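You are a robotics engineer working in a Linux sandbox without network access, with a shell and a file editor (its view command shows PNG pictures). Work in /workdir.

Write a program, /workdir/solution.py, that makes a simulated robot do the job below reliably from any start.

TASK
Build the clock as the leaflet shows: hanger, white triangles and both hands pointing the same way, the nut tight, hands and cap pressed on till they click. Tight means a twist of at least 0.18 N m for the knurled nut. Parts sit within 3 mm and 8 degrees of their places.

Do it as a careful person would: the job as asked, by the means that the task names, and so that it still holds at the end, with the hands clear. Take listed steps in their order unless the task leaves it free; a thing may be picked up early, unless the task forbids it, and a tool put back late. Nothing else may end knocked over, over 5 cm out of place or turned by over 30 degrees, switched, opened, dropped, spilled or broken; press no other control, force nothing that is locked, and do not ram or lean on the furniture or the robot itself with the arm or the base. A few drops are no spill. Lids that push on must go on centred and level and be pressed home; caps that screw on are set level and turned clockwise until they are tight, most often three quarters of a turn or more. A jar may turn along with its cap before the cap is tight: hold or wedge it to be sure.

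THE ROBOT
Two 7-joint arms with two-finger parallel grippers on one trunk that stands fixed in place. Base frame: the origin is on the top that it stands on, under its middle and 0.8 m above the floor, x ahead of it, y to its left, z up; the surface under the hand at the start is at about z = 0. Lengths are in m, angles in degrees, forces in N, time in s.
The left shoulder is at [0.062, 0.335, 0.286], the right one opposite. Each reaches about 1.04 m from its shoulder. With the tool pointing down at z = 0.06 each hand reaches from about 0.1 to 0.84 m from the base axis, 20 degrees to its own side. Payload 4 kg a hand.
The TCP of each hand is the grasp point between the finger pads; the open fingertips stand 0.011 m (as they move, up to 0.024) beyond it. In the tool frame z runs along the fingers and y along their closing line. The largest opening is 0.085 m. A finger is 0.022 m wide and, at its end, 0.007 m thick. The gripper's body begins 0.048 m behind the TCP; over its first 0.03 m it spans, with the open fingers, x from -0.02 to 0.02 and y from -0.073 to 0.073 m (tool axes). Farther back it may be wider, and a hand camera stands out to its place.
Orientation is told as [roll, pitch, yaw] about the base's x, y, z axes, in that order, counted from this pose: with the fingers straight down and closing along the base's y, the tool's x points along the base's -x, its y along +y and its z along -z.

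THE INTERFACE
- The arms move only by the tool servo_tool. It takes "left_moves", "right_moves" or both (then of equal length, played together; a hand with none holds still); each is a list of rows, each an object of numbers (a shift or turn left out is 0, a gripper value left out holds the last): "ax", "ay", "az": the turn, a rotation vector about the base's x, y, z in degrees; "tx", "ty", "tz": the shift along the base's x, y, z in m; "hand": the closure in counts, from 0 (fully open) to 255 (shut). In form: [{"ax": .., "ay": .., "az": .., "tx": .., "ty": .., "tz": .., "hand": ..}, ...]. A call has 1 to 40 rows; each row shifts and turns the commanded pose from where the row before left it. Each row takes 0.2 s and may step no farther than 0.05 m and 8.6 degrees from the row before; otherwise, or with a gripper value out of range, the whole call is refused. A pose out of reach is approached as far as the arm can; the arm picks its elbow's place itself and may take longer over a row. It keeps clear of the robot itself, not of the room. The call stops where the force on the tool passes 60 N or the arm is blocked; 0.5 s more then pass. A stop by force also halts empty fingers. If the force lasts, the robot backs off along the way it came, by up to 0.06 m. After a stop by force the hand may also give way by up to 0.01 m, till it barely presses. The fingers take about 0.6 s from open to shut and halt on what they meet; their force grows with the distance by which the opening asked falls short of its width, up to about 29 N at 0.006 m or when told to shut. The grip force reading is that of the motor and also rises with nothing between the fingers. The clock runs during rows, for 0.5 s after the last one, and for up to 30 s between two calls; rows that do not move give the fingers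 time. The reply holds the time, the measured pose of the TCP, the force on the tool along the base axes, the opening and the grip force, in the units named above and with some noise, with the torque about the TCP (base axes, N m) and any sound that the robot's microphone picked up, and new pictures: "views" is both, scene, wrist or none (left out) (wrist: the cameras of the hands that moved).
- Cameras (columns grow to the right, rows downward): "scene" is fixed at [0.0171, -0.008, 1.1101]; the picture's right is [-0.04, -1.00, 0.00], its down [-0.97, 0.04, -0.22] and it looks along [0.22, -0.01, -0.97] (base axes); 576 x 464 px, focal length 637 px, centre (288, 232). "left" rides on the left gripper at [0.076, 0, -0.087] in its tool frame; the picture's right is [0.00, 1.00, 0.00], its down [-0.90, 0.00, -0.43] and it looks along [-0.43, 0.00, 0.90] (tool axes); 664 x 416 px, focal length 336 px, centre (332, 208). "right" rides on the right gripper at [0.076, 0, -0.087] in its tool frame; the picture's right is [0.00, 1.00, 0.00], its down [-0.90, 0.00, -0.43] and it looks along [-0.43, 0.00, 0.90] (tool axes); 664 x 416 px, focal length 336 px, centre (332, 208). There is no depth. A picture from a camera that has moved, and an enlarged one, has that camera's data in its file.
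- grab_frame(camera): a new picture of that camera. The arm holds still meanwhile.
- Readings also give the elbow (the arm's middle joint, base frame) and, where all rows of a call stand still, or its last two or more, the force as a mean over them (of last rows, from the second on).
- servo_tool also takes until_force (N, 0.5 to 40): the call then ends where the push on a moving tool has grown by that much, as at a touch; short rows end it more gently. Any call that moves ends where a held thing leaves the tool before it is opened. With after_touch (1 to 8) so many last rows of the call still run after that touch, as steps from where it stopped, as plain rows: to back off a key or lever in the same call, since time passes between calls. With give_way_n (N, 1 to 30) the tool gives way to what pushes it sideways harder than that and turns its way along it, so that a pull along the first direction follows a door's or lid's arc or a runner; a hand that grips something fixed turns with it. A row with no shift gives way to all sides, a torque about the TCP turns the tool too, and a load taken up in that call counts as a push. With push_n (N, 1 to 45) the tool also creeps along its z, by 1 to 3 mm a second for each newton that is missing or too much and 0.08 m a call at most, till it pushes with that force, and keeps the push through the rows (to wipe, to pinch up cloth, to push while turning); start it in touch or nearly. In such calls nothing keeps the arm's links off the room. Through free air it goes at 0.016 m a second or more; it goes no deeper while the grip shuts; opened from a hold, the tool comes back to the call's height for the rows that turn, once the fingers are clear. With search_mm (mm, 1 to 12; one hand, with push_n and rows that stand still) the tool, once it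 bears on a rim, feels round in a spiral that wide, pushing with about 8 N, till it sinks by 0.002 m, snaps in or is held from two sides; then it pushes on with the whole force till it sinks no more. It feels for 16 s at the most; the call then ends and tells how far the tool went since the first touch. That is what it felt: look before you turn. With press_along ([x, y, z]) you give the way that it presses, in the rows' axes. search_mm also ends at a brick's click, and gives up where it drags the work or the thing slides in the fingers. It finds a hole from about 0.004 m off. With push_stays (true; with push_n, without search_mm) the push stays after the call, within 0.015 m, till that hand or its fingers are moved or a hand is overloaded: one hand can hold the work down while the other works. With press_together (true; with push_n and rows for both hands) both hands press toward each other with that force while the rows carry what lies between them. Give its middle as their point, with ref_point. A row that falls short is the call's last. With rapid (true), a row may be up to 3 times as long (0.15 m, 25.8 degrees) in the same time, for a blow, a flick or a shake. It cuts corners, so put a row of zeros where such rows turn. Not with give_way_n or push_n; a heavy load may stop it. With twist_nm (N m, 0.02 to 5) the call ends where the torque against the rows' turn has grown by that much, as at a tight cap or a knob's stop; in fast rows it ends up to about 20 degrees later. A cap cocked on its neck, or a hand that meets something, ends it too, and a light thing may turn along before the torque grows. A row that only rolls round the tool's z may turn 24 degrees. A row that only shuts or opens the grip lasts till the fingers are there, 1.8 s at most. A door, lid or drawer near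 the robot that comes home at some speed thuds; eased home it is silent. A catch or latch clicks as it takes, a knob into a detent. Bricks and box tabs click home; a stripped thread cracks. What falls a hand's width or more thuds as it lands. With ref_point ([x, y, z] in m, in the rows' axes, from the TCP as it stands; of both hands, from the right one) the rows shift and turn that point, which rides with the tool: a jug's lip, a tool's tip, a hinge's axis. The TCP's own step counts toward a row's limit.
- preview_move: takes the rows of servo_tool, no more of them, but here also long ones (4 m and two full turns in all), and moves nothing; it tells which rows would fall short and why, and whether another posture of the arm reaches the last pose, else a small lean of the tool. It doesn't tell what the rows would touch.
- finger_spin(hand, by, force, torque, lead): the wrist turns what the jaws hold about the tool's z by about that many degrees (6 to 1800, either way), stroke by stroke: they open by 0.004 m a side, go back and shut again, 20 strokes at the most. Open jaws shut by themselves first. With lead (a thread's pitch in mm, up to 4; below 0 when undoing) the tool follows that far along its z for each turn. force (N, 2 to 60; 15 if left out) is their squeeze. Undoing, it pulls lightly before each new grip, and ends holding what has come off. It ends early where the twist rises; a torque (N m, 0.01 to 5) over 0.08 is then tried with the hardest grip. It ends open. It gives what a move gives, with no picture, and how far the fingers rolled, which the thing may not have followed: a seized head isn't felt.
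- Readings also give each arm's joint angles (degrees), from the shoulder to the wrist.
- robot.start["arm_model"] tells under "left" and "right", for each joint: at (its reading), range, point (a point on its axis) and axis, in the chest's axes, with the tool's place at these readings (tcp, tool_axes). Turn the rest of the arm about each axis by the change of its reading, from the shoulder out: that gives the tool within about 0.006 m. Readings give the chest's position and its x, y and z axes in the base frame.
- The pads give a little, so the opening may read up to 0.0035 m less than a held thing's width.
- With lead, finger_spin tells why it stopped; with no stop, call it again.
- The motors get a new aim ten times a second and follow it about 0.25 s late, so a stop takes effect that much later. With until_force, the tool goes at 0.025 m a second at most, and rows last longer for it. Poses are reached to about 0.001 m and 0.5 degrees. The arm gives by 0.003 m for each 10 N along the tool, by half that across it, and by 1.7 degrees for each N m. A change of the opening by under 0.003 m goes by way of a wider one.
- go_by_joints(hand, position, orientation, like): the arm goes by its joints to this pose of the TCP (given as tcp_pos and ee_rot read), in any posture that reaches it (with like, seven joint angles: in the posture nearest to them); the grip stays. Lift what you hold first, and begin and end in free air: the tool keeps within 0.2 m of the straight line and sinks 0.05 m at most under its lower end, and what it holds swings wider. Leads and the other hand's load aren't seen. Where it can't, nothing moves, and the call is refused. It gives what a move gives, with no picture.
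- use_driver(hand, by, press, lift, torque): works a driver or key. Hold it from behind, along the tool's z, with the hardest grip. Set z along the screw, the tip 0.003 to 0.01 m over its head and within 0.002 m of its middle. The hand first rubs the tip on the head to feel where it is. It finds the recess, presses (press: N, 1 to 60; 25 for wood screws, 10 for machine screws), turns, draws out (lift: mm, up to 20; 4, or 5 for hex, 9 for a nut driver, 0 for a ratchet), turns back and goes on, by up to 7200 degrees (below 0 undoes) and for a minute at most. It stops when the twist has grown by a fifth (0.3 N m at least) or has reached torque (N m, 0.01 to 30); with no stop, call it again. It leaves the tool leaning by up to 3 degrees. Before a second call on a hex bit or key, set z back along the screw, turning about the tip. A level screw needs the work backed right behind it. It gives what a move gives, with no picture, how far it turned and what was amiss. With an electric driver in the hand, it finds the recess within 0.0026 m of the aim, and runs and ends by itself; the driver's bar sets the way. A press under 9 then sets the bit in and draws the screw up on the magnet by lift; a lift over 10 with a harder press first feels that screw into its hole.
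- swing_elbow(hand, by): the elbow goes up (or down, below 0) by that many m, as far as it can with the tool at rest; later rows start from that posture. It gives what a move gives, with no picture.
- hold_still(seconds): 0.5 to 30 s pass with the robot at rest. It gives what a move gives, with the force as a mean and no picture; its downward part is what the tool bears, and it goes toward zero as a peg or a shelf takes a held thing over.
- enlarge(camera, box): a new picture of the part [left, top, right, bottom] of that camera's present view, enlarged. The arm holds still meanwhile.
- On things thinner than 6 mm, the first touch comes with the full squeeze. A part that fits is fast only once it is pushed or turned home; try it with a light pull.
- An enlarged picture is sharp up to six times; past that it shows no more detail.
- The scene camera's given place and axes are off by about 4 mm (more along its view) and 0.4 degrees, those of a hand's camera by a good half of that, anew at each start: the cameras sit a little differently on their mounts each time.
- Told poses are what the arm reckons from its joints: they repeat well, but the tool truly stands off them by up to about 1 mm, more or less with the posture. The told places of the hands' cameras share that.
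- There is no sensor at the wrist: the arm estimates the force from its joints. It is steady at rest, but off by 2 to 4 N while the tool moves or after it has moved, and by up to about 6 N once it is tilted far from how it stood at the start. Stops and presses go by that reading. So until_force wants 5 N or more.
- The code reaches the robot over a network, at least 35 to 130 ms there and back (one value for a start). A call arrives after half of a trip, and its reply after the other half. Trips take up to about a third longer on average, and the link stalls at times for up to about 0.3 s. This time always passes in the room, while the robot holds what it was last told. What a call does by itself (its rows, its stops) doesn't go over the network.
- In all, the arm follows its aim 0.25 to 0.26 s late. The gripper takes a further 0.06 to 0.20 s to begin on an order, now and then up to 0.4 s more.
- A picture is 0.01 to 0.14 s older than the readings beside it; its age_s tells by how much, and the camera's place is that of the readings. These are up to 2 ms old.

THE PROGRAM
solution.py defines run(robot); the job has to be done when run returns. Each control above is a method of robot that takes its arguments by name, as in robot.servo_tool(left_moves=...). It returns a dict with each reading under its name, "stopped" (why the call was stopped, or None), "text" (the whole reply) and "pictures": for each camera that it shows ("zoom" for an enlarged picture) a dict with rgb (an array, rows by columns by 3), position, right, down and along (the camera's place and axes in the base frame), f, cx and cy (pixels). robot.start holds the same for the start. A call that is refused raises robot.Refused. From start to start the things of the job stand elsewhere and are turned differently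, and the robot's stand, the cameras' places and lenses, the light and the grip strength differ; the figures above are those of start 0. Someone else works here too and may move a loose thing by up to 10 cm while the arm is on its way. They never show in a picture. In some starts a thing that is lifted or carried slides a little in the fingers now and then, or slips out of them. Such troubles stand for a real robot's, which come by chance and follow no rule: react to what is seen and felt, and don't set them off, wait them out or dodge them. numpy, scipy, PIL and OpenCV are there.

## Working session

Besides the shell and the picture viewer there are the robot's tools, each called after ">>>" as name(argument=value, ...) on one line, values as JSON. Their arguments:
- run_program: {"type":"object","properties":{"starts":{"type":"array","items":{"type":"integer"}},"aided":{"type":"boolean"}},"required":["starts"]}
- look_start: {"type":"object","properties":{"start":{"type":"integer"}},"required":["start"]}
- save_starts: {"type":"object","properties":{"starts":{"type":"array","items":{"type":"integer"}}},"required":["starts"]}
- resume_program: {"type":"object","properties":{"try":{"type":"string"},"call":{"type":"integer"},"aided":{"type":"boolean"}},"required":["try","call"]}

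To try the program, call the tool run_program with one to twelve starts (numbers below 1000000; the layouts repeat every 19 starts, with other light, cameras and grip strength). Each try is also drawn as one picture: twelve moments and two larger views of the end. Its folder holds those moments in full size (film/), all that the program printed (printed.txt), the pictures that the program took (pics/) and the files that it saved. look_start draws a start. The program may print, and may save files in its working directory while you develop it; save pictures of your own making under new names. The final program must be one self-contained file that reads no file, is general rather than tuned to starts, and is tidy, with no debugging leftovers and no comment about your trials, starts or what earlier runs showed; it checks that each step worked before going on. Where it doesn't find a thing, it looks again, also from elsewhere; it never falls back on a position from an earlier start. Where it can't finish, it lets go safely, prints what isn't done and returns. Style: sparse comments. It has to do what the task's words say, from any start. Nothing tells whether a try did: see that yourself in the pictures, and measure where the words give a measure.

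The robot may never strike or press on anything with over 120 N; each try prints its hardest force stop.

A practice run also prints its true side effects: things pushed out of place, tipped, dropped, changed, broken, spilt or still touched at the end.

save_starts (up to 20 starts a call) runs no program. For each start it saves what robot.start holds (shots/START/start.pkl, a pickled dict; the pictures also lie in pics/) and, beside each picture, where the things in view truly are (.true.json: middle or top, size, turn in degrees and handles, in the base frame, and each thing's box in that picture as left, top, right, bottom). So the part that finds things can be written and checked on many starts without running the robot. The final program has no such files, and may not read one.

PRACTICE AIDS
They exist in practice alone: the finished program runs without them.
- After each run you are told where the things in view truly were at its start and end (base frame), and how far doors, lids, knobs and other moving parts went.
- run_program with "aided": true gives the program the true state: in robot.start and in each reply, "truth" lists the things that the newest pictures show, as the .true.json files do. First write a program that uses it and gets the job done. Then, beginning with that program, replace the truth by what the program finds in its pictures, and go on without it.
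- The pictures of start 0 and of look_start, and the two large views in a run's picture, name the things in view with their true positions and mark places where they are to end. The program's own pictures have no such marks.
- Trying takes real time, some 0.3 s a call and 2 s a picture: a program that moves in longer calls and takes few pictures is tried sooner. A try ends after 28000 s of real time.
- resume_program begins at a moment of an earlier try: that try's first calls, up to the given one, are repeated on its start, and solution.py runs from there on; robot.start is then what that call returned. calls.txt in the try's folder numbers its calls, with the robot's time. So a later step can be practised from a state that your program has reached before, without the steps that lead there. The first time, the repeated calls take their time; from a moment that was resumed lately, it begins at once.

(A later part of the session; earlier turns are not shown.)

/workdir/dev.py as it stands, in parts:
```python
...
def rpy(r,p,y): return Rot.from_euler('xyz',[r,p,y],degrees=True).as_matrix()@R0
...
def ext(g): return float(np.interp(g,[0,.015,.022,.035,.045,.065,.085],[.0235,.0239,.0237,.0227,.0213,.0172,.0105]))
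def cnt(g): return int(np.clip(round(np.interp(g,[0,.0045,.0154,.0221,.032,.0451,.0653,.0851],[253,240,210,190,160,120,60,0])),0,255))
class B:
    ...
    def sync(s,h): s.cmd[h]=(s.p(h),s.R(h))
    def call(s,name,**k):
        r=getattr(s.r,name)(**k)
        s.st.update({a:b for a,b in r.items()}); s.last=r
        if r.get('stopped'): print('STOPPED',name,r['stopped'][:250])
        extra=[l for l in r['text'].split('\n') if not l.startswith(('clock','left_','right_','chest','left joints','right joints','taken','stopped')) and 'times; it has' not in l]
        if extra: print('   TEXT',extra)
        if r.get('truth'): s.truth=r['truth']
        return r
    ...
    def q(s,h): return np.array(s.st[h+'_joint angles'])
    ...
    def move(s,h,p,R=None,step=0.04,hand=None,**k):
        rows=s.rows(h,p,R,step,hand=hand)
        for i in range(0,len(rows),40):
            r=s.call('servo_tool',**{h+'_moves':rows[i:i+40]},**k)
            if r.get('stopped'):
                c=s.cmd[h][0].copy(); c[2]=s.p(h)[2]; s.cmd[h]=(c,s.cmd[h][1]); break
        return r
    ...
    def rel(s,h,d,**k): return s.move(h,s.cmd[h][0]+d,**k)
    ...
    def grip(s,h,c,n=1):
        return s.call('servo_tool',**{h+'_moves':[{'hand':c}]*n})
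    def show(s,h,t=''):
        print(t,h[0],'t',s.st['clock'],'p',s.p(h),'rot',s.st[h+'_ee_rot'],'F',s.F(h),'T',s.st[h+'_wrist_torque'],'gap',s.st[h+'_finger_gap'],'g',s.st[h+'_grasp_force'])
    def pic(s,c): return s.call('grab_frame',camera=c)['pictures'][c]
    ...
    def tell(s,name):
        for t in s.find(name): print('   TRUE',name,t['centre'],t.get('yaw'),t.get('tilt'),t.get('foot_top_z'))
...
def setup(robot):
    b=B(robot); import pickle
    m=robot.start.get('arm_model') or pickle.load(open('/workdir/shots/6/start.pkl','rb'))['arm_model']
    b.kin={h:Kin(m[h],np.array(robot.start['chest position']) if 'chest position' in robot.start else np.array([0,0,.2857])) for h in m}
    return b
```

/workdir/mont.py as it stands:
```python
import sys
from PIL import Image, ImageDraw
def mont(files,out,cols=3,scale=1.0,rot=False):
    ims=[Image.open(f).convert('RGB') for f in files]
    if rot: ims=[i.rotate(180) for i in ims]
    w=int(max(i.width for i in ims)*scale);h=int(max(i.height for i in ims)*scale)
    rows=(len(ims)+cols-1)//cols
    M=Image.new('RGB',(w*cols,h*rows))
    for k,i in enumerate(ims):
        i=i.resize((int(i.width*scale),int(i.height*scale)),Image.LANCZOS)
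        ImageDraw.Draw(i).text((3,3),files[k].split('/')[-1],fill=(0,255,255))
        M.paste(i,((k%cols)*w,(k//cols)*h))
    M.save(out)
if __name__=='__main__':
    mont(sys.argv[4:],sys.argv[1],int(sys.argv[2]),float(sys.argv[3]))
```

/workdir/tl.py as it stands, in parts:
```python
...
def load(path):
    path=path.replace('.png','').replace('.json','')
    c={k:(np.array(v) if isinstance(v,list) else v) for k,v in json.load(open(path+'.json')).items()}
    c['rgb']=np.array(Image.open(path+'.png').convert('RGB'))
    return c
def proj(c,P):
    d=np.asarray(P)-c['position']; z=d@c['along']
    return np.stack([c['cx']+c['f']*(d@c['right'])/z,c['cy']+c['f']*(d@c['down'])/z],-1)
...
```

```bash
cd /workdir; cat runs/013_start6/printed.txt | tail -120; cat shots/6/pics/*scene*.true.json | head -c 6000
```

```text
travel right [ 36.  11. -13. 129.   4.  40. 128.] [ 35.3  11.4 -13.7 128.7   3.6  40.2 128.5]
stud r t 294.9 p [ 0.2485 -0.1206  0.0396] rot [0.4, 0.1, 0.1] F [ 0.4 -1.4 -0.3] T [0.29, 0.09, 0.01] gap 0.0134 g 20.6
travel right [ 46.  26. -13. 113.   8.  42. 116.] [ 44.9  25.7 -14.1 113.3   8.9  41.8 115.7]
  creep [-0.2089 -0.679  -0.2733] [0.2, 0.0, 0.0]
  creep [ 0.4911  0.021  -0.1733] [0.3, -0.1, 0.0]
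  creep [-0.3089 -0.179  -0.3733] [0.3, -0.1, 0.0]
STOPPED servo_tool stopped in row 3 (right hand): the force on the tool changed by as much as was asked; the commanded pose now lies on the row's line, as far along as the tool got
down r t 303.5 p [ 0.2769 -0.0111  0.0898] rot [0.3, 0.0, 0.0] F [-0.2  0.2  0.9] T [0.14, -0.05, 0.01] gap 0.0134 g 20.8
   TRUE hour stud [0.474, -0.141, 0.017] -20.0 0 [0.009, 0.025]
   TRUE hour stud [0.351, -0.126, 0.017] 14.0 0 [0.009, 0.025]
   TRUE hour stud [0.269, 0.13, 0.017] 97.0 0 [0.009, 0.025]
   TRUE hour stud [0.278, -0.011, 0.067] -137.0 0 [0.059, 0.075]
push r t 305.2 p [ 0.2761 -0.0109  0.0885] rot [0.3, -0.2, 0.0] F [-2.3 -1.7 11.7] T [0.02, 0.03, 0.04] gap 0.0134 g 20.5
{'name': 'hour stud', 'centre': [0.278, -0.012, 0.067], 'size': [0.014, 0.014, 0.016], 'yaw': -136.0, 'tilt': 0, 'foot_top_z': [0.059, 0.075]}
travel right [ 57.  36. -14.  88.  10.  58. 107.] [ 57.3  36.6 -13.1  87.6   9.2  57.2 106.9]
stud r t 314.4 p [0.2682 0.1301 0.0347] rot [-0.1, 0.1, -0.1] F [-1.1  0.2 -1.2] T [0.18, -0.14, 0.12] gap 0.0134 g 21.0
travel right [ 47.  37. -14.  92.  10.  52. 115.] [ 47.6  37.  -13.2  92.2   9.9  52.  115.6]
  creep [-0.4467  0.3136 -5.6733] [-0.1, 0.1, -0.1]
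  creep [ 0.7533 -0.1864 -5.2733] [-0.1, 0.1, -0.1]
  creep [-0.5467  0.0136 -5.5733] [-0.1, 0.1, -0.1]
STOPPED servo_tool stopped in row 3 (right hand): the force on the tool changed by as much as was asked; the commanded pose now lies on the row's line, as far along as the tool got
down r t 323.7 p [0.3354 0.0801 0.0893] rot [-0.1, 0.1, -0.1] F [-1.3  0.7  1.6] T [0.13, -0.17, 0.1] gap 0.0134 g 20.6
   TRUE hour stud [0.474, -0.141, 0.017] -20.0 0 [0.009, 0.025]
   TRUE hour stud [0.351, -0.126, 0.017] 14.0 0 [0.009, 0.025]
   TRUE hour stud [0.336, 0.08, 0.072] 97.0 0 [0.064, 0.079]
   TRUE hour stud [0.278, -0.011, 0.068] -136.0 1 [0.06, 0.076]
push r t 325.4 p [0.3354 0.0802 0.0882] rot [0.2, 0.0, -0.1] F [-2.2  0.4 10.8] T [0.02, -0.03, 0.07] gap 0.0134 g 20.6
{'name': 'hour stud', 'centre': [0.336, 0.08, 0.073], 'size': [0.014, 0.014, 0.016], 'yaw': 99.0, 'tilt': 0, 'foot_top_z': [0.065, 0.081]}
{'name': 'hour stud', 'centre': [0.278, -0.012, 0.067], 'size': [0.014, 0.014, 0.016], 'yaw': -136.0, 'tilt': 0, 'foot_top_z': [0.059, 0.075]}
travel right [  78.   27.   59.  118.  -30.   51. -102.] [  79.6   27.9   60.9  119.3  -31.4   50.3 -100.7]
stud r t 342.5 p [ 0.3518 -0.1248  0.0347] rot [-0.1, 0.1, 79.9] F [-0.7 -5.   0. ] T [0.32, -0.02, 0.14] gap 0.0141 g 20.3
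travel right [ 29.  23. -14. 118.   8.  40. 132.] [ 27.2  23.9 -16.2 118.3  10.3  39.3 129.6]
  creep [-0.2533 -0.8136 -5.0733] [-0.1, 0.1, -0.3]
  creep [-0.0533  0.3864 -5.3733] [-0.1, 0.1, -0.3]
  creep [-0.2533  0.3864 -5.6733] [-0.1, 0.1, -0.3]
STOPPED servo_tool stopped in row 3 (right hand): the force on the tool changed by as much as was asked; the commanded pose now lies on the row's line, as far along as the tool got
down r t 356.7 p [ 0.3396 -0.0989  0.089 ] rot [-0.1, 0.1, -0.3] F [-0.3  0.5  0.4] T [0.07, 0.01, 0.07] gap 0.0134 g 20.2
   TRUE hour stud [0.474, -0.136, 0.017] -20.0 0 [0.009, 0.025]
   TRUE hour stud [0.344, -0.099, 0.072] -67.0 1 [0.064, 0.08]
   TRUE hour stud [0.332, 0.085, 0.074] 102.0 1 [0.066, 0.082]
   TRUE hour stud [0.279, -0.009, 0.067] -134.0 1 [0.059, 0.075]
push r t 358.4 p [ 0.3398 -0.0991  0.0877] rot [0.0, -0.2, -0.3] F [-0.7 -0.4 11.7] T [-0.05, -0.08, 0.01] gap 0.0134 g 21.0
{'name': 'hour stud', 'centre': [0.344, -0.099, 0.073], 'size': [0.014, 0.014, 0.016], 'yaw': -68.0, 'tilt': 0, 'foot_top_z': [0.065, 0.08]}
{'name': 'hour stud', 'centre': [0.332, 0.085, 0.073], 'size': [0.014, 0.014, 0.016], 'yaw': 103.0, 'tilt': 0, 'foot_top_z': [0.065, 0.081]}
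{'name': 'hour stud', 'centre': [0.279, -0.009, 0.067], 'size': [0.014, 0.014, 0.016], 'yaw': -134.0, 'tilt': 0, 'foot_top_z': [0.059, 0.075]}
travel right [ 43.   9. -28. 120.   5.  52. 116.] [ 42.3   9.7 -28.8 120.4   5.8  51.7 114.7]
hour hand r t 369.7 p [ 0.1447 -0.0516  0.0239] rot [-0.1, 0.1, 9.1] F [-1.1  1.7  6.8] T [0.13, -0.11, 0.04] gap 0.0147 g 20.8
   TRUE hour hand [0.149, -0.056, 0.152] 100.0 0 [0.147, 0.157]
travel right [ 61.  26.  17. 105.  -9.  51. -40.] [ 61.5  26.   17.  105.7  -9.8  49.2 -39.3]
  creep [ 0.3     0.2    -4.6733] [-0.4, 0.3, -179.5]
  creep [-0.5    -0.2    -4.5733] [-0.4, 0.3, -179.4]
  creep [ 0.8    -0.2    -4.4733] [-0.4, 0.4, -179.4]
   TRUE hour hand [0.352, -0.01, 0.108] -89.0 0 [0.103, 0.112]
STOPPED servo_tool stopped in row 2 (right hand): the force on the tool changed by as much as was asked; the commanded pose now lies on the row's line, as far along as the tool got
down r t 381.0 p [ 0.3359 -0.0101  0.1261] rot [-0.4, 0.4, -179.4] F [-0.4 -0.8  0.9] T [0.16, 0.06, 0.14] gap 0.0154 g 20.5
   TRUE hour hand [0.352, -0.01, 0.107] -89.0 2 [0.102, 0.112]
   TEXT ['the right tool went since the first touch: [-0.0006, 0.0002, -0.0015]']
search r t 398.3 p [ 0.3352 -0.0096  0.1243] rot [-0.6, 0.9, 179.8] F [ 0.7 -1.4  9.3] T [0.11, -0.19, 0.0] gap 0.0147 g 20.7
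   TRUE hour hand [0.351, -0.009, 0.105] -89.0 6 [0.098, 0.112]
   TRUE hour hand [0.346, -0.023, 0.072] 50.0 90 [0.063, 0.08]
   TEXT ['right hand out of reach, approached as far as the arm can: row 19 (row 19: the arm would meet the other arm; short by 0.015 m and 8.0 degrees)']
travel right [ 70.  40. -20.  72.  13.  71.  56.] [ 69.2  37.9 -18.1  75.2  12.4  68.5  47.9]
   TEXT ['right hand out of reach, approached as far as the arm can: row 1 (row 1: the arm would meet the other arm; short by 0.031 m and 0.0 degrees)']
   TEXT ['right hand out of reach, approached as far as the arm can: row 1 (row 1: the arm would meet the other arm; short by 0.029 m and 0.0 degrees)']
   TEXT ['right hand out of reach, approached as far as the arm can: row 1 (row 1: the arm would meet the other arm; short by 0.03 m and 0.0 degrees)']
   TEXT ['right hand out of reach, approached as far as the arm can: row 1 (row 1: the arm would meet the other arm; short by 0.03 m and 0.0 degrees)']
minute hand r t 412.1 p [0.1594 0.2036 0.1514] rot [0.5, -0.3, -44.0] F [-0.4 -0.3  0.1] T [0.18, 0.03, 0.03] gap 0.0 g 16.2
   TRUE minute hand [0.146, 0.201, 0.005] -125.0 0 [0.0, 0.01]
travel right [ 34.  27. -22. 104.  13.  51. 119.] [ 25.3  25.7 -14.5  79.4   6.3  75.1 131. ]
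  creep [ 23.4     -8.3    125.7267] [0.3, -0.6, -9.2]
  creep [  6.1     -2.     125.2267] [0.3, -0.6, -9.3]
  creep [  1.2     -0.2    125.2267] [0.3, -0.5, -9.2]
   TRUE minute hand [0.146, 0.201, 0.005] -125.0 0 [0.0, 0.01]
down r t 422.8 p [ 0.3359 -0.0106  0.2189] rot [0.3, -0.4, -9.2] F [-1.  -0.7  0.2] T [0.2, -0.14, 0.14] gap 0.0 g 16.2
   TRUE minute hand [0.146, 0.201, 0.005] -125.0 0 [0.0, 0.01]
search r t 435.5 p [ 0.336  -0.0101  0.1396] rot [0.3, -0.5, -9.2] F [-1.  -0.2 -0.6] T [0.14, 0.01, -0.05] gap 0.0 g 16.4
   TRUE minute hand [0.146, 0.201, 0.005] -125.0 0 [0.0, 0.01]
   TRUE minute hand [0.146, 0.201, 0.005] -125.0 0 [0.0, 0.01]
travel right [ 51.  19.  39. 121. -17.  45. -91.] [ 51.4  19.2  39.5 120.8 -17.   45.6 -91.4]
centre cap r t 451.1 p [ 0.3768 -0.2131  0.0361] rot [0.1, 0.1, 90.1] F [ 0.7  0.2 -0.1] T [0.16, -0.05, 0.08] gap 0.0 g 17.4
travel right [ 30.  28. -27. 104.  16.  52. 116.] [ 30.8  28.1 -26.3 103.8  15.3  51.6 116. ]
  creep [-0.2     0.2     1.3267] [0.1, 0.0, -0.1]
  creep [-0.2     0.4     1.0267] [0.1, 0.0, -0.1]
  creep [ 0.3    -0.5     1.9267] [0.1, 0.0, -0.1]
   TRUE centre cap [0.44, -0.14, 0.015] -9.0 0 [0.009, 0.02]
STOPPED servo_tool stopped in row 4 (right hand): the force on the tool changed by as much as was asked; the commanded pose now lies on the row's line, as far along as the tool got
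down r t 464.8 p [ 0.3352 -0.01    0.1258] rot [0.1, 0.0, -0.1] F [-0.5  0.2  1.6] T [0.1, -0.05, 0.0] gap 0.0 g 17.1
   TRUE centre cap [0.44, -0.14, 0.015] -9.0 0 [0.009, 0.02]
STOPPED servo_tool stopped in row 2 (right hand): it sank and bears again, or is held from two sides; the commanded pose is now the measured one
   TEXT ['the right tool went since the first touch: [0.0001, -0.0013, -0.0048]']
search r t 467.9 p [ 0.3354 -0.0111  0.1204] rot [0.6, -0.2, 0.0] F [-1.  -1.5  2.6] T [0.1, -0.01, 0.11] gap 0.0 g 17.1
   TRUE centre cap [0.44, -0.14, 0.015] -9.0 0 [0.009, 0.02]
   TRUE centre cap [0.44, -0.14, 0.015] -9.0 0 [0.009, 0.02]
   TRUE minute hand [0.146, 0.201, 0.005] -125.0 0 [0.0, 0.01]
   TRUE hour hand [0.347, -0.02, 0.072] 50.0 90 [0.063, 0.08]
{"time_s": 0.0, "things": [{"name": "clock hanger", "centre": [0.453, -0.045, 0.018], "size": [0.024, 0.07, 0.002], "yaw": 0.0, "tilt": 0, "foot_top_z": [0.017, 0.019], "box": [370, 234, 413, 261]}, {"name": "rubber washer", "centre": [0.217, 0.07, 0.019], "size": [0.034, 0.034, 0.004], "yaw": -90.0, "tilt": 0, "foot_top_z": [0.017, 0.021], "box": [234, 288, 256, 306]}, {"name": "poured clock face", "centre": [0.4, 0.19, 0.062], "size": [0.21, 0.144, 0.006], "yaw": -90.0, "tilt": 0, "foot_top_z": [0.059, 0.065], "box": [212, 156, 317, 221]}, {"name": "steel washer", "centre": [0.217, 0.005, 0.018], "size": [0.022, 0.022, 0.002], "yaw": -90.0, "tilt": 0, "foot_top_z": [0.017, 0.019], "box": [270, 313, 285, 324]}, {"name": "hour stud", "centre": [0.474, -0.141, 0.017], "size": [0.014, 0.014, 0.016], "yaw": -20.0, "tilt": 0, "foot_top_z": [0.009, 0.025], "box": [444, 261, 454, 271]}, {"name": "hour stud", "centre": [0.351, -0.126, 0.017], "size": [0.014, 0.014, 0.016], "yaw": 14.0, "tilt": 0, "foot_top_z": [0.009,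 0.025], "box": [395, 302, 405, 313]}, {"name": "hour stud", "centre": [0.269, 0.13, 0.017], "size": [0.014, 0.014, 0.016], "yaw": 97.0, "tilt": 0, "foot_top_z": [0.009, 0.025], "box": [235, 256, 244, 266]}, {"name": "hour stud", "centre": [0.351, 0.086, 0.017], "size": [0.014, 0.014, 0.016], "yaw": -78.0, "tilt": 0, "foot_top_z": [0.009, 0.025], "box": [288, 241, 296, 250]}, {"name": "knurled nut", "centre": [0.182, -0.11, 0.014], "size": [0.026, 0.026, 0.009], "yaw": 151.0, "tilt": 0, "foot_top_z": [0.009, 0.018], "box": [315, 367, 334, 386]}, {"name": "hour hand", "centre": [0.129, -0.055, 0.005], "size": [0.015, 0.046, 0.01], "yaw": 99.0, "tilt": 0, "foot_top_z": [0.0, 0.01], "box": [261, 370, 281, 398]}, {"name": "minute hand", "centre": [0.146, 0.201, 0.005], "size": [0.015, 0.068, 0.01], "yaw": -125.0, "tilt": 0, "foot_top_z": [0.0, 0.01], "box": [133, 287, 176, 299]}, {"name": "centre cap", "centre": [0.377, -0.213, 0.015], "size": [0.013, 0.013, 0.011], "yaw": -4.0, "tilt": 0, "foot_top_z": [0.009, 0.02], "box": [454, 323, 464, 333]}, {"name": "clock leaflet", "centre": [0.595, 0.05, 0.133], "size": [0.42, 0.193, 0.265], "yaw": -90.0, "tilt": 0, "foot_top_z": [0.0, 0.265], "box": [274, 15, 546, 270]}, {"name": "clock kit board", "centre": [0.335, 0.04, 0.03], "size": [0.52, 0.31, 0.059], "yaw": -90.0, "tilt": 0, "foot_top_z": [0.0, 0.059], "box": [130, 186, 497, 427]}, {"name": "clock movement", "centre": [0.335, -0.01, 0.07], "size": [0.056, 0.056, 0.066], "yaw": -90.0, "tilt": 0, "foot_top_z": [0.037, 0.103], "box": [308, 239, 358, 284]}, {"name": "cup of magenta paint", "centre": [0.416, -0.272, 0.024], "size": [0.048, 0.046, 0.048], "yaw": -90.0, "tilt": 0, "foot_top_z": [0.0, 0.048], "box": [494, 303, 514, 347]}]}
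```

```bash
cd /workdir; cat > solution.py <<'EOF'
import sys,os,time
sys.path.insert(0,'/workdir')
from dev import *
def run(robot):
    b=setup(robot)
    M=np.array([0.335,-0.01,0])
    b.show('left'); b.show('right'); print(b.q('left'))
    lam=np.radians(35); g=.07
    R=Rot.from_rotvec([-lam,0,0]).as_matrix()@rpy(0,0,-90)
    T=M+[0,.0918-.007*np.tan(lam),.052]
    p=T-ext(g)*R[:,2]+.011*R[:,0]
    h='left'
    b.move(h,p+[0,.03,.06],R,hand=cnt(g)); b.move(h,p+[0,.02,0]); b.pic(h)
    for d in (.006,.003,.001,0):
        b.move(h,p+[0,d,0]); b.show(h,'in %g'%d); print((b.p(h)-p)*1000); 
    b.pic(h); b.tell('poured clock face'); b.tell('clock movement');print(b.q('left'))
    h='right'
    def stroke():
        b.call('servo_tool',right_moves=[dict(az=-22,tz=-.00006)]*10); b.show(h,'turned')
        b.call('servo_tool',right_moves=[dict(hand=cnt(.034))]+[dict(az=22)]*10+[dict(hand=cnt(.021))]); b.show(h,'regrip')
        b.pic('left'); b.tell('knurled nut'); b.tell('poured clock face'); b.show('left')
    for i in range(5): stroke()
    b.grip(h,cnt(.034))
    for i in range(2):
        b.call('finger_spin',hand=h,by=720,force=15,torque=.3,lead=1); b.show(h,'spin'); b.pic('left'); b.tell('knurled nut'); b.tell('poured clock face');b.tell('clock movement'); b.show('left')
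        if b.last.get('stopped'): break
    b.sync(h)
    b.call('hold_still',seconds=2); b.show(h,'free')
    b.grip(h,255); b.call('hold_still',seconds=2); b.show(h,'grip')
    for i in range(14):
        b.call('servo_tool',right_moves=[dict(az=-3)]+[{}]*5); b.show(h,'turn'); 
        if i%2: b.pic('left'); b.tell('knurled nut'); b.tell('poured clock face'); b.tell('clock movement')
    b.grip(h,cnt(.04)); b.call('hold_still',seconds=2); b.show(h,'free')
    b.sync(h); b.rel(h,[0,0,.08]); b.rel('left',[0,.02,0]); b.pic('left'); b.tell('knurled nut'); b.tell('poured clock face'); b.tell('clock movement')
    b.rel('left',[0,.1,.2])
EOF
```

```text
(no output)
```

>>> resume_program(try="011_start6", call=157, aided=true)

```text
start 6: the program ran to its end; ended at 361 s after 58 calls; force stops 0; side effects: none; picture: runs/014_start6/film.png
truly, at the start (base frame, m): clock hanger middle [0.453, -0.045, 0.018], turned 0.0 degrees; rubber washer middle [0.217, 0.07, 0.019], turned -90.0 degrees; poured clock face middle [0.4, 0.19, 0.062], turned -90.0 degrees; steel washer middle [0.217, 0.005, 0.018], turned -90.0 degrees; hour stud middle [0.474, -0.141, 0.017], turned -20.0 degrees; hour stud middle [0.351, -0.126, 0.017], turned 14.0 degrees; hour stud middle [0.269, 0.13, 0.017], turned 97.0 degrees; hour stud middle [0.351, 0.086, 0.017], turned -78.0 degrees; knurled nut middle [0.182, -0.11, 0.014], turned 151.0 degrees; hour hand middle [0.129, -0.055, 0.005], turned 99.0 degrees; minute hand middle [0.146, 0.201, 0.005], turned -125.0 degrees; centre cap middle [0.377, -0.213, 0.015], turned -4.0 degrees; clock leaflet middle [0.595, 0.05, 0.133], turned -90.0 degrees; clock kit board middle [0.335, 0.04, 0.03], turned -90.0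 degrees; clock movement middle [0.335, -0.01, 0.07], turned -90.0 degrees; cup of magenta paint middle [0.416, -0.272, 0.024], turned -90.0 degrees
truly, at the end (base frame, m): clock hanger middle [0.357, -0.011, 0.054], turned -90.0 degrees; poured clock face middle [0.334, -0.012, 0.062], turned -97.0 degrees; steel washer middle [0.334, -0.011, 0.066], turned -8.0 degrees; hour stud middle [0.35, -0.127, 0.017], turned 14.0 degrees; hour stud middle [0.269, 0.129, 0.017], turned 97.0 degrees; hour stud middle [0.249, -0.121, 0.017], turned -138.0 degrees; knurled nut middle [0.334, -0.011, 0.071], turned 1.0 degrees; hour hand middle [0.129, -0.055, 0.005], turned 99.0 degrees; minute hand middle [0.146, 0.201, 0.005], turned -125.0 degrees; centre cap middle [0.376, -0.214, 0.015], turned -4.0 degrees; clock movement middle [0.334, -0.011, 0.07], turned -90.0 degrees; clock kit board middle [0.334, 0.039, 0.03], turned -90.0 degrees; clock leaflet middle [0.595, 0.05, 0.133], turned -90.0 degrees; cup of white paint middle [0.328, -0.286, 0.024], turned -50.0 degrees; blower switch middle [0.49, 0.395, 0.043], slid to 0.0 (shut 0.0, open 0.009); mini blower middle [0.463, 0.444, 0.024], turned -90.0 degrees
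truly, parts that move: blower switch slides from 0 (shut) to 9 (open) mm: 0 at the start, 0 to 0 on the way, 0 at the end
gap 0.0253 g 20.6
turn r t 338.5 p [ 0.3348 -0.0108  0.0886] rot [-0.4, -0.1, -177.1] F [ 0.5  0.1 -0.8] T [0.12, 0.08, 0.1] gap 0.0256 g 20.6
   TRUE knurled nut [0.334, -0.011, 0.071] -1.0 1 [0.066, 0.076]
   TRUE poured clock face [0.334, -0.012, 0.062] -99.0 1 [0.058, 0.066]
   TRUE clock movement [0.334, -0.011, 0.071] -91.0 1 [0.037, 0.104]
turn r t 340.4 p [ 0.3345 -0.0109  0.0886] rot [-0.5, -0.1, -179.9] F [-0.3 -0.7 -0.7] T [0.24, 0.14, 0.14] gap 0.0256 g 20.7
turn r t 342.2 p [ 0.3347 -0.0109  0.0886] rot [-0.5, -0.1, 177.2] F [ 0.2  0.2 -1.3] T [0.09, -0.01, 0.1] gap 0.0256 g 20.3
   TRUE knurled nut [0.334, -0.011, 0.071] -1.0 1 [0.066, 0.076]
   TRUE poured clock face [0.334, -0.012, 0.062] -99.0 1 [0.058, 0.066]
   TRUE clock movement [0.334, -0.011, 0.071] -91.0 1 [0.037, 0.104]
turn r t 344.1 p [ 0.3345 -0.0109  0.0885] rot [-0.5, -0.2, 174.2] F [-1.2  0.  -1. ] T [0.22, -0.04, 0.11] gap 0.0256 g 20.7
turn r t 345.9 p [ 0.3349 -0.011   0.0885] rot [-0.5, -0.2, 171.0] F [ 0.7 -0.3  0.1] T [0.15, -0.12, 0.07] gap 0.0253 g 20.8
   TRUE knurled nut [0.334, -0.011, 0.071] -1.0 1 [0.066, 0.076]
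   TRUE poured clock face [0.334, -0.012, 0.062] -99.0 1 [0.058, 0.066]
   TRUE clock movement [0.334, -0.011, 0.071] -91.0 1 [0.037, 0.104]
turn r t 347.8 p [ 0.3343 -0.011   0.0885] rot [-0.5, -0.2, 167.9] F [-1.6 -0.1  0.2] T [0.08, 0.0, 0.08] gap 0.0253 g 21.1
turn r t 349.6 p [ 0.3348 -0.0112  0.0885] rot [-0.5, -0.2, 164.6] F [ 0.  -0.5 -0.2] T [0.09, -0.03, -0.06] gap 0.025 g 20.6
   TRUE knurled nut [0.334, -0.011, 0.071] 0.0 1 [0.066, 0.076]
   TRUE poured clock face [0.334, -0.012, 0.062] -99.0 1 [0.058, 0.066]
   TRUE clock movement [0.334, -0.011, 0.07] -91.0 1 [0.037, 0.104]
turn r t 351.5 p [ 0.3347 -0.0107  0.0884] rot [-0.3, -0.3, 161.6] F [-1.8 -1.4 -0.5] T [0.16, 0.11, -0.06] gap 0.024 g 20.3
turn r t 353.3 p [ 0.3348 -0.0109  0.0884] rot [-0.3, -0.3, 159.0] F [-0.7 -0.8 -0.7] T [0.02, 0.04, -0.02] gap 0.0237 g 20.9
   TRUE knurled nut [0.334, -0.011, 0.071] 1.0 0 [0.066, 0.076]
   TRUE poured clock face [0.334, -0.012, 0.062] -98.0 0 [0.058, 0.066]
   TRUE clock movement [0.334, -0.011, 0.07] -90.0 1 [0.037, 0.104]
free r t 357.0 p [ 0.3348 -0.0109  0.0884] rot [-0.3, -0.3, 158.9] F [-0.2  0.  -0.5] T [0.13, 0.02, -0.08] gap 0.04 g 0.2
   TRUE knurled nut [0.334, -0.011, 0.071] 1.0 0 [0.066, 0.075]
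   TRUE poured clock face [0.334, -0.012, 0.062] -97.0 0 [0.059, 0.065]
   TRUE clock movement [0.334, -0.011, 0.07] -90.0 0 [0.037, 0.103]
```

```bash
cd /workdir; cat runs/014_start6/printed.txt; ls runs/014_start6/pics | head -60
```

```text
 l t 203.1 p [0.3014 0.3463 0.2511] rot [0.1, -0.2, -90.1] F [ 0.  -0.6 -0.2] T [0.17, -0.15, -0.1] gap 0.0397 g 0.1
 r t 203.1 p [ 0.3344 -0.0101  0.0929] rot [-0.1, 0.1, 115.0] F [-0.7  0.5  0.4] T [0.12, -0.19, 0.1] gap 0.0253 g 12.1
[-10.2  -5.   -5.3 122.3  -0.8  62.6 -84.6]
in 0.006 l t 208.0 p [0.3346 0.1013 0.0588] rot [-0.1, -35.0, -89.9] F [-1.7 -0.1 -0.4] T [0.0, 0.19, -0.15] gap 0.0694 g 0.0
[-0.4    6.486  0.392]
in 0.003 l t 208.8 p [0.3343 0.0984 0.0586] rot [-0.2, -35.1, -89.9] F [-0.8 -0.6  0.6] T [0.14, -0.01, -0.12] gap 0.0694 g 0.1
[-0.7    3.586  0.192]
in 0.001 l t 209.6 p [0.3345 0.0972 0.0585] rot [-0.1, -35.0, -89.9] F [-2.  -0.4 -0.7] T [-0.16, -0.05, -0.14] gap 0.0694 g 0.2
[-0.5    2.386  0.092]
in 0 l t 210.3 p [0.3346 0.0957 0.0585] rot [-0.1, -35.0, -89.9] F [-1.2 -0.6 -0.8] T [0.18, -0.01, -0.24] gap 0.0694 g 0.4
[-0.4    0.886  0.092]
   TRUE poured clock face [0.335, -0.011, 0.062] -94.0 0 [0.059, 0.065]
   TRUE clock movement [0.334, -0.01, 0.07] -90.0 0 [0.037, 0.103]
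[-26.6  53.1 -55.5 136.8 -73.2  -7.3 -28.1]
turned r t 213.9 p [ 0.3346 -0.01    0.0913] rot [-0.2, 0.1, -104.8] F [ 0.4  0.3 -1. ] T [0.13, -0.08, 0.01] gap 0.0237 g 8.8
regrip r t 219.9 p [ 0.3341 -0.0098  0.0917] rot [0.1, -0.1, 115.3] F [-0.7 -1.  -0.9] T [0.26, -0.1, 0.1] gap 0.0243 g 10.5
   TRUE knurled nut [0.334, -0.01, 0.074] -172.0 0 [0.069, 0.078]
   TRUE poured clock face [0.335, -0.011, 0.062] -94.0 0 [0.059, 0.065]
 l t 219.9 p [0.3344 0.0955 0.0585] rot [-0.1, -35.1, -89.9] F [-0.8 -0.5 -1. ] T [0.02, -0.12, -0.12] gap 0.0694 g 0.1
turned r t 223.5 p [ 0.3342 -0.0097  0.0908] rot [-0.3, 0.3, -104.8] F [-0.2  0.1 -0.3] T [0.17, 0.02, -0.01] gap 0.0237 g 8.5
regrip r t 230.1 p [ 0.3337 -0.0095  0.0905] rot [-0.2, -0.1, 115.1] F [-0.5 -0.5 -0.2] T [0.21, 0.04, 0.06] gap 0.0243 g 9.3
   TRUE knurled nut [0.335, -0.011, 0.073] -37.0 0 [0.068, 0.077]
   TRUE poured clock face [0.335, -0.011, 0.062] -93.0 0 [0.059, 0.065]
 l t 230.1 p [0.3344 0.0955 0.0585] rot [-0.1, -35.1, -89.9] F [-1.  -0.9 -0.4] T [0.07, -0.15, -0.08] gap 0.0694 g 0.0
turned r t 233.7 p [ 0.3347 -0.0102  0.0898] rot [-0.1, 0.3, -104.7] F [ 0.8 -0.7  0.6] T [0.17, 0.06, -0.06] gap 0.0237 g 8.4
regrip r t 239.7 p [ 0.3345 -0.0101  0.0899] rot [-0.1, -0.1, 115.4] F [-0.2  0.5  0.3] T [0.12, 0.0, 0.11] gap 0.0243 g 10.6
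   TRUE knurled nut [0.335, -0.011, 0.072] 98.0 0 [0.067, 0.076]
   TRUE poured clock face [0.335, -0.012, 0.062] -95.0 0 [0.058, 0.066]
 l t 239.7 p [0.3345 0.0956 0.0585] rot [-0.1, -35.1, -89.9] F [-1.1  1.1 -1.2] T [-0.16, -0.32, -0.03] gap 0.0694 g 0.0
turned r t 243.3 p [ 0.3344 -0.0091  0.0891] rot [0.0, 0.4, -104.9] F [ 1.6  2.  -0.4] T [0.13, 0.04, 0.02] gap 0.0237 g 8.8
regrip r t 249.5 p [ 0.334  -0.0097  0.0886] rot [-0.1, 0.1, 115.4] F [ 0.3  0.5 -0.8] T [0.07, 0.05, 0.05] gap 0.0243 g 9.6
   TRUE knurled nut [0.335, -0.011, 0.071] -127.0 0 [0.067, 0.076]
   TRUE poured clock face [0.335, -0.011, 0.062] -95.0 0 [0.058, 0.066]
 l t 249.5 p [0.3345 0.0956 0.0585] rot [-0.2, -35.0, -89.8] F [-1.6 -1.2 -0.1] T [0.26, -0.22, -0.09] gap 0.0694 g 0.1
turned r t 253.3 p [ 0.3345 -0.0095  0.0884] rot [-0.1, 0.2, -104.6] F [1.7 0.6 1. ] T [0.27, -0.03, 0.12] gap 0.024 g 9.5
regrip r t 259.3 p [ 0.3336 -0.0099  0.0881] rot [-0.2, 0.2, 115.4] F [-0.9 -0.2 -0.2] T [0.21, -0.1, 0.04] gap 0.025 g 9.4
   TRUE knurled nut [0.334, -0.011, 0.071] 101.0 0 [0.066, 0.075]
   TRUE poured clock face [0.335, -0.012, 0.062] -95.0 0 [0.058, 0.065]
 l t 259.3 p [0.3346 0.0957 0.0585] rot [-0.2, -35.0, -89.8] F [-1.8  0.  -1.4] T [0.19, -0.27, -0.03] gap 0.0694 g 0.2
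STOPPED finger_spin the twist at the wrist rose to the torque asked for
   TEXT ['fingers rolled: 145.0', 'strokes: 3']
spin r t 280.8 p [ 0.334  -0.0106  0.0887] rot [0.0, -0.1, 24.4] F [ 0.3 -0.9 -0.7] T [0.18, 0.07, 0.12] gap 0.0371 g 0.1
   TRUE knurled nut [0.334, -0.011, 0.071] 4.0 1 [0.066, 0.076]
   TRUE poured clock face [0.335, -0.012, 0.062] -98.0 1 [0.058, 0.066]
   TRUE clock movement [0.334, -0.011, 0.07] -90.0 1 [0.037, 0.104]
 l t 280.8 p [0.3346 0.0959 0.0585] rot [-0.2, -35.0, -89.7] F [-1.1  1.3 -1.2] T [0.15, -0.06, 0.04] gap 0.0694 g 0.5
STOPPED finger_spin the twist at the wrist rose to the torque asked for
   TEXT ['fingers rolled: 352.0', 'strokes: 5']
spin r t 320.9 p [ 0.3345 -0.0107  0.089 ] rot [-0.3, -0.1, -159.1] F [-0.1  0.8 -0.7] T [0.04, -0.04, 0.01] gap 0.0365 g 0.0
   TRUE knurled nut [0.334, -0.011, 0.071] 1.0 1 [0.066, 0.076]
   TRUE poured clock face [0.334, -0.012, 0.062] -99.0 1 [0.058, 0.066]
   TRUE clock movement [0.334, -0.011, 0.07] -91.0 1 [0.037, 0.104]
 l t 320.9 p [0.3345 0.0958 0.0585] rot [-0.2, -35.0, -89.7] F [-0.2  0.7 -0.6] T [0.23, 0.0, 0.06] gap 0.0694 g 0.1
free r t 323.6 p [ 0.3345 -0.0107  0.089 ] rot [-0.3, -0.1, -159.1] F [-0.3  0.6 -0.9] T [0.06, -0.13, 0.04] gap 0.0365 g 0.0
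grip r t 327.4 p [ 0.3345 -0.0108  0.0888] rot [-0.2, -0.1, -159.0] F [ 0.3 -0.1 -0.6] T [-0.01, -0.02, 0.12] gap 0.024 g 20.7
turn r t 329.2 p [ 0.3343 -0.0108  0.0888] rot [-0.3, -0.1, -162.0] F [-1.7 -0.2 -0.5] T [0.07, -0.1, 0.23] gap 0.0243 g 20.9
turn r t 331.0 p [ 0.3347 -0.0107  0.0888] rot [-0.3, -0.1, -165.0] F [-0.4 -0.4 -0.8] T [0.14, -0.05, 0.24] gap 0.025 g 20.6
   TRUE knurled nut [0.334, -0.011, 0.071] 0.0 1 [0.066, 0.076]
   TRUE poured clock face [0.334, -0.012, 0.062] -99.0 1 [0.058, 0.066]
   TRUE clock movement [0.334, -0.011, 0.071] -91.0 1 [0.037, 0.104]
turn r t 332.9 p [ 0.3346 -0.0108  0.0887] rot [-0.3, -0.1, -167.9] F [-0.4  0.  -1.4] T [0.01, 0.24, 0.23] gap 0.025 g 21.1
turn r t 334.7 p [ 0.3347 -0.0108  0.0887] rot [-0.4, -0.1, -171.0] F [-0.5 -0.3 -1.1] T [0.11, 0.06, 0.08] gap 0.0253 g 20.8
   TRUE knurled nut [0.334, -0.011, 0.071] -1.0 1 [0.066, 0.076]
   TRUE poured clock face [0.334, -0.012, 0.062] -99.0 1 [0.058, 0.066]
   TRUE clock movement [0.334, -0.011, 0.07] -91.0 1 [0.037, 0.104]
turn r t 336.7 p [ 0.3346 -0.0108  0.0886] rot [-0.4, -0.1, -174.1] F [-1.8 -0.2 -1.1] T [0.15, -0.19, 0.07] gap 0.0253 g 20.6
turn r t 338.5 p [ 0.3348 -0.0108  0.0886] rot [-0.4, -0.1, -177.1] F [ 0.5  0.1 -0.8] T [0.12, 0.08, 0.1] gap 0.0256 g 20.6
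   TRUE knurled nut [0.334, -0.011, 0.071] -1.0 1 [0.066, 0.076]
   TRUE poured clock face [0.334, -0.012, 0.062] -99.0 1 [0.058, 0.066]
   TRUE clock movement [0.334, -0.011, 0.071] -91.0 1 [0.037, 0.104]
turn r t 340.4 p [ 0.3345 -0.0109  0.0886] rot [-0.5, -0.1, -179.9] F [-0.3 -0.7 -0.7] T [0.24, 0.14, 0.14] gap 0.0256 g 20.7
turn r t 342.2 p [ 0.3347 -0.0109  0.0886] rot [-0.5, -0.1, 177.2] F [ 0.2  0.2 -1.3] T [0.09, -0.01, 0.1] gap 0.0256 g 20.3
   TRUE knurled nut [0.334, -0.011, 0.071] -1.0 1 [0.066, 0.076]
   TRUE poured clock face [0.334, -0.012, 0.062] -99.0 1 [0.058, 0.066]
   TRUE clock movement [0.334, -0.011, 0.071] -91.0 1 [0.037, 0.104]
turn r t 344.1 p [ 0.3345 -0.0109  0.0885] rot [-0.5, -0.2, 174.2] F [-1.2  0.  -1. ] T [0.22, -0.04, 0.11] gap 0.0256 g 20.7
turn r t 345.9 p [ 0.3349 -0.011   0.0885] rot [-0.5, -0.2, 171.0] F [ 0.7 -0.3  0.1] T [0.15, -0.12, 0.07] gap 0.0253 g 20.8
   TRUE knurled nut [0.334, -0.011, 0.071] -1.0 1 [0.066, 0.076]
   TRUE poured clock face [0.334, -0.012, 0.062] -99.0 1 [0.058, 0.066]
   TRUE clock movement [0.334, -0.011, 0.071] -91.0 1 [0.037, 0.104]
turn r t 347.8 p [ 0.3343 -0.011   0.0885] rot [-0.5, -0.2, 167.9] F [-1.6 -0.1  0.2] T [0.08, 0.0, 0.08] gap 0.0253 g 21.1
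turn r t 349.6 p [ 0.3348 -0.0112  0.0885] rot [-0.5, -0.2, 164.6] F [ 0.  -0.5 -0.2] T [0.09, -0.03, -0.06] gap 0.025 g 20.6
   TRUE knurled nut [0.334, -0.011, 0.071] 0.0 1 [0.066, 0.076]
   TRUE poured clock face [0.334, -0.012, 0.062] -99.0 1 [0.058, 0.066]
   TRUE clock movement [0.334, -0.011, 0.07] -91.0 1 [0.037, 0.104]
turn r t 351.5 p [ 0.3347 -0.0107  0.0884] rot [-0.3, -0.3, 161.6] F [-1.8 -1.4 -0.5] T [0.16, 0.11, -0.06] gap 0.024 g 20.3
turn r t 353.3 p [ 0.3348 -0.0109  0.0884] rot [-0.3, -0.3, 159.0] F [-0.7 -0.8 -0.7] T [0.02, 0.04, -0.02] gap 0.0237 g 20.9
   TRUE knurled nut [0.334, -0.011, 0.071] 1.0 0 [0.066, 0.076]
   TRUE poured clock face [0.334, -0.012, 0.062] -98.0 0 [0.058, 0.066]
   TRUE clock movement [0.334, -0.011, 0.07] -90.0 1 [0.037, 0.104]
free r t 357.0 p [ 0.3348 -0.0109  0.0884] rot [-0.3, -0.3, 158.9] F [-0.2  0.  -0.5] T [0.13, 0.02, -0.08] gap 0.04 g 0.2
   TRUE knurled nut [0.334, -0.011, 0.071] 1.0 0 [0.066, 0.075]
   TRUE poured clock face [0.334, -0.012, 0.062] -97.0 0 [0.059, 0.065]
   TRUE clock movement [0.334, -0.011, 0.07] -90.0 0 [0.037, 0.103]
193_left.json
193_left.png
198_left.json
198_left.png
202_left.json
202_left.png
206_left.json
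206_left.png
209_left.json
209_left.png
213_left.json
213_left.png
217_left.json
217_left.png
221_left.json
221_left.png
224_left.json
224_left.png
230_left.json
230_left.png
233_left.json
233_left.png
237_left.json
237_left.png
240_left.json
240_left.png
243_left.json
243_left.png
246_left.json
246_left.png
249_left.json
249_left.png
255_left.json
255_left.png
```

View /workdir/runs/014_start6/film.png

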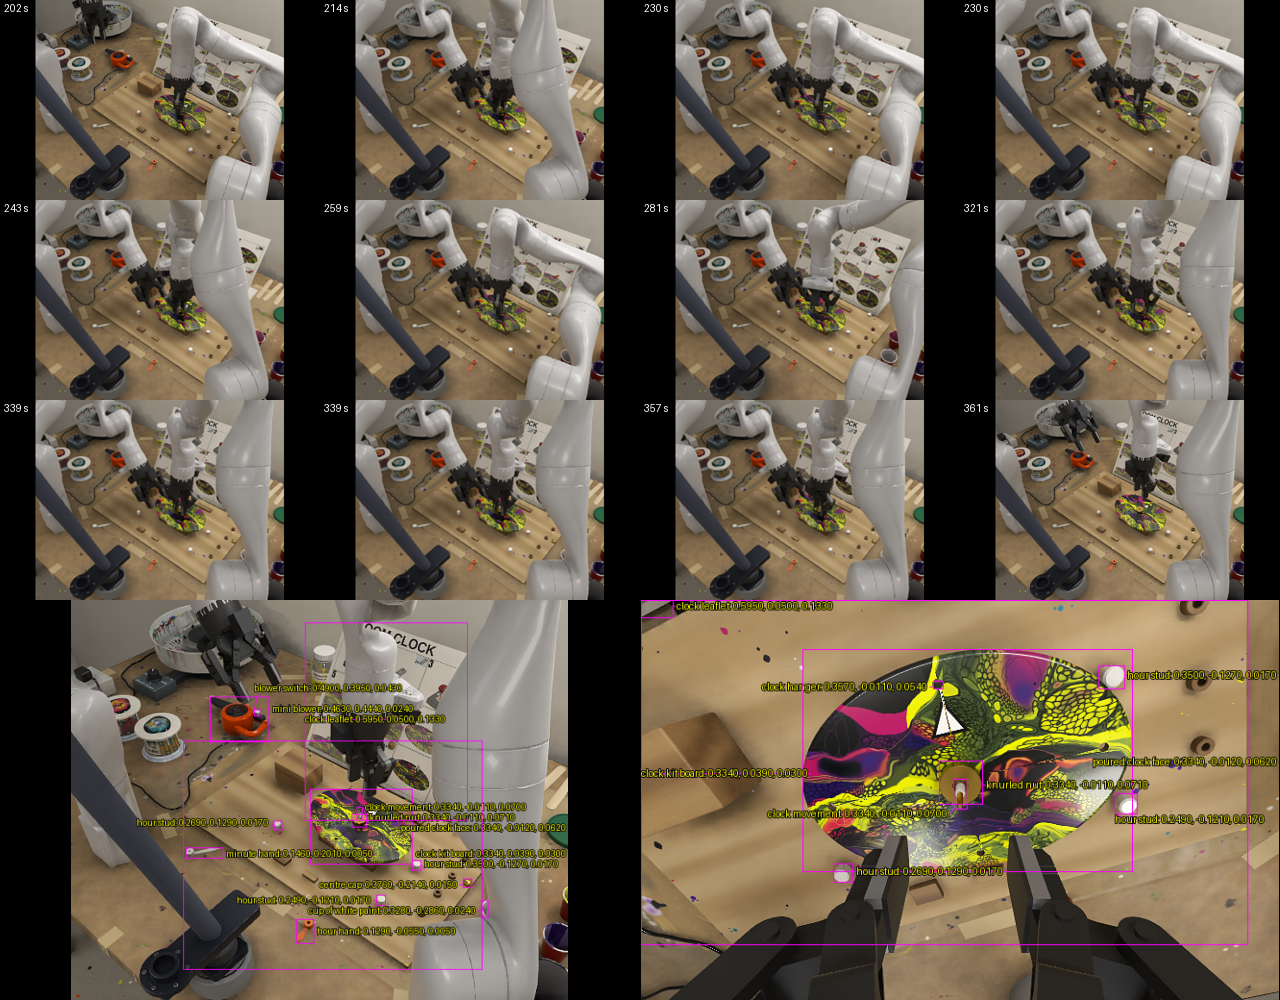

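```bash
cd /workdir; P=runs/014_start6/pics; python mont.py v/a.png 2 1 $P/198_left.png $P/217_left.png $P/224_left.png $P/255_left.png
```

```text
(no output)
```

View /workdir/v/a.png

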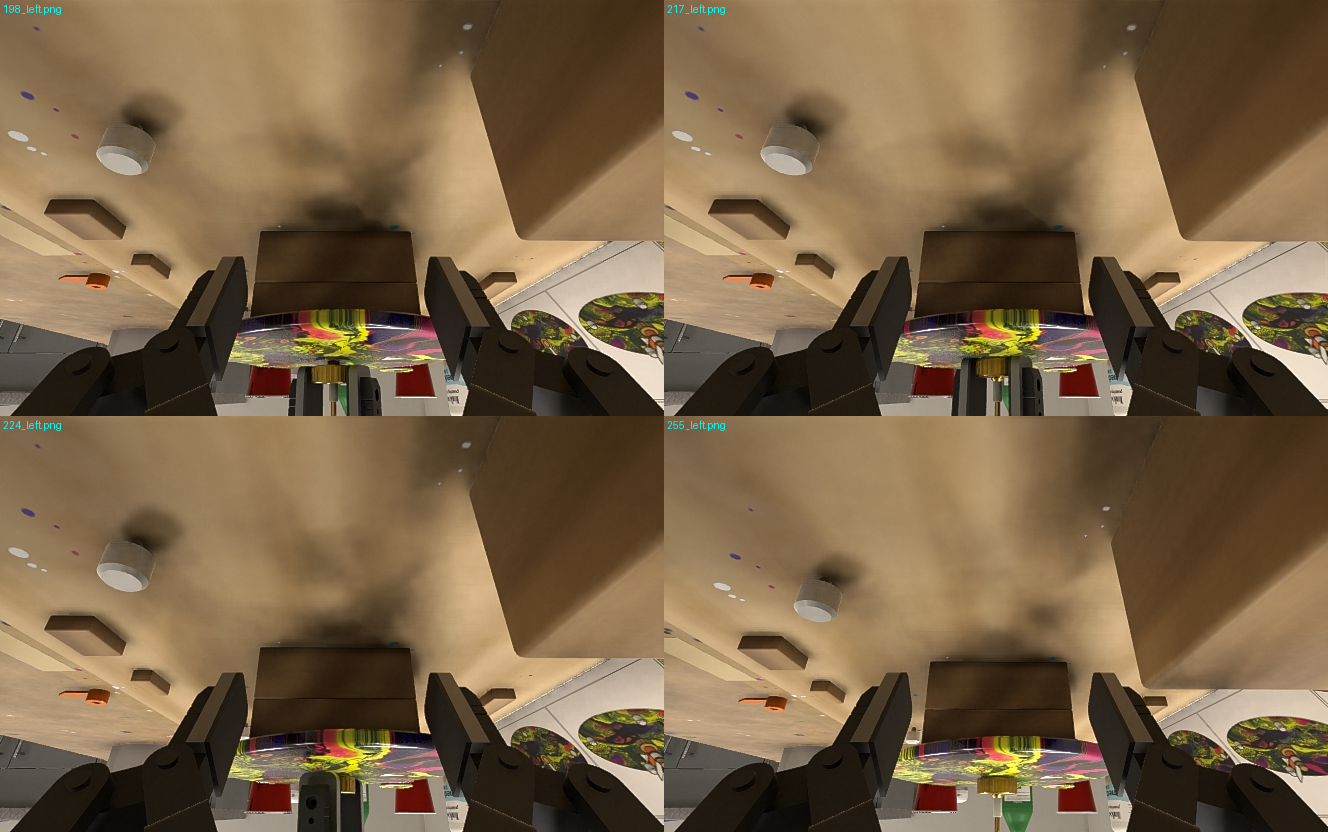

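```bash
cd /workdir; for r in 003 004 005 006 007; do echo $r; ls runs/${r}_start6/pics/*.png | wc -l; done; python - <<'EOF'
from tl import *
import glob
for f in sorted(glob.glob('runs/00[2345]_start6/pics/*.png')):
    c=load(f); u=proj(c,[.335,-.01,.055]); 
    if 0<u[0]<2*c['cx'] and 0<u[1]<c['rgb'].shape[0] and c['f']<700: print(f,c['position'],round(c['f']),u.round())
EOF
```

```text
003
4
004
16
005
22
006
12
007
16
runs/002_start6/pics/000_left.png [0.3545 0.162  0.3655] 336 [119.  21.]
runs/002_start6/pics/000_right.png [ 0.3555 -0.1618  0.4252] 336 [488.  24.]
runs/002_start6/pics/000_scene.png [-0.2447 -0.3975  0.7684] 637 [333. 262.]
runs/003_start6/pics/000_left.png [0.3545 0.162  0.3655] 336 [119.  21.]
runs/003_start6/pics/000_right.png [ 0.3555 -0.1618  0.4252] 336 [488.  24.]
runs/003_start6/pics/000_scene.png [-0.2447 -0.3975  0.7684] 637 [333. 262.]
runs/004_start6/pics/000_left.png [0.3545 0.162  0.3655] 336 [119.  21.]
runs/004_start6/pics/000_right.png [ 0.3555 -0.1618  0.4252] 336 [488.  24.]
runs/004_start6/pics/000_scene.png [-0.2447 -0.3975  0.7684] 637 [333. 262.]
runs/005_start6/pics/000_left.png [0.3545 0.162  0.3655] 336 [119.  21.]
runs/005_start6/pics/000_right.png [ 0.3555 -0.1618  0.4252] 336 [488.  24.]
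runs/005_start6/pics/000_scene.png [-0.2447 -0.3975  0.7684] 637 [333. 262.]
runs/005_start6/pics/004_right.png [ 0.26   -0.009   0.3174] 336 [331. 151.]
runs/005_start6/pics/007_right.png [ 0.2593 -0.0096  0.2169] 336 [331. 205.]
runs/005_start6/pics/010_right.png [ 0.3383 -0.0856  0.2168] 336 [335. 205.]
runs/005_start6/pics/014_right.png [ 0.2606 -0.0096  0.3173] 336 [332. 152.]
runs/005_start6/pics/021_right.png [ 0.3374 -0.0434  0.2251] 336 [404.  42.]
runs/005_start6/pics/038_scene.png [-0.2447 -0.3975  0.7684] 637 [333. 262.]
```

```bash
cd /workdir; P=runs/005_start6/pics; python mont.py v/a.png 2 1 $P/004_right.png $P/007_right.png $P/010_right.png $P/021_right.png
```

```text
(no output)
```

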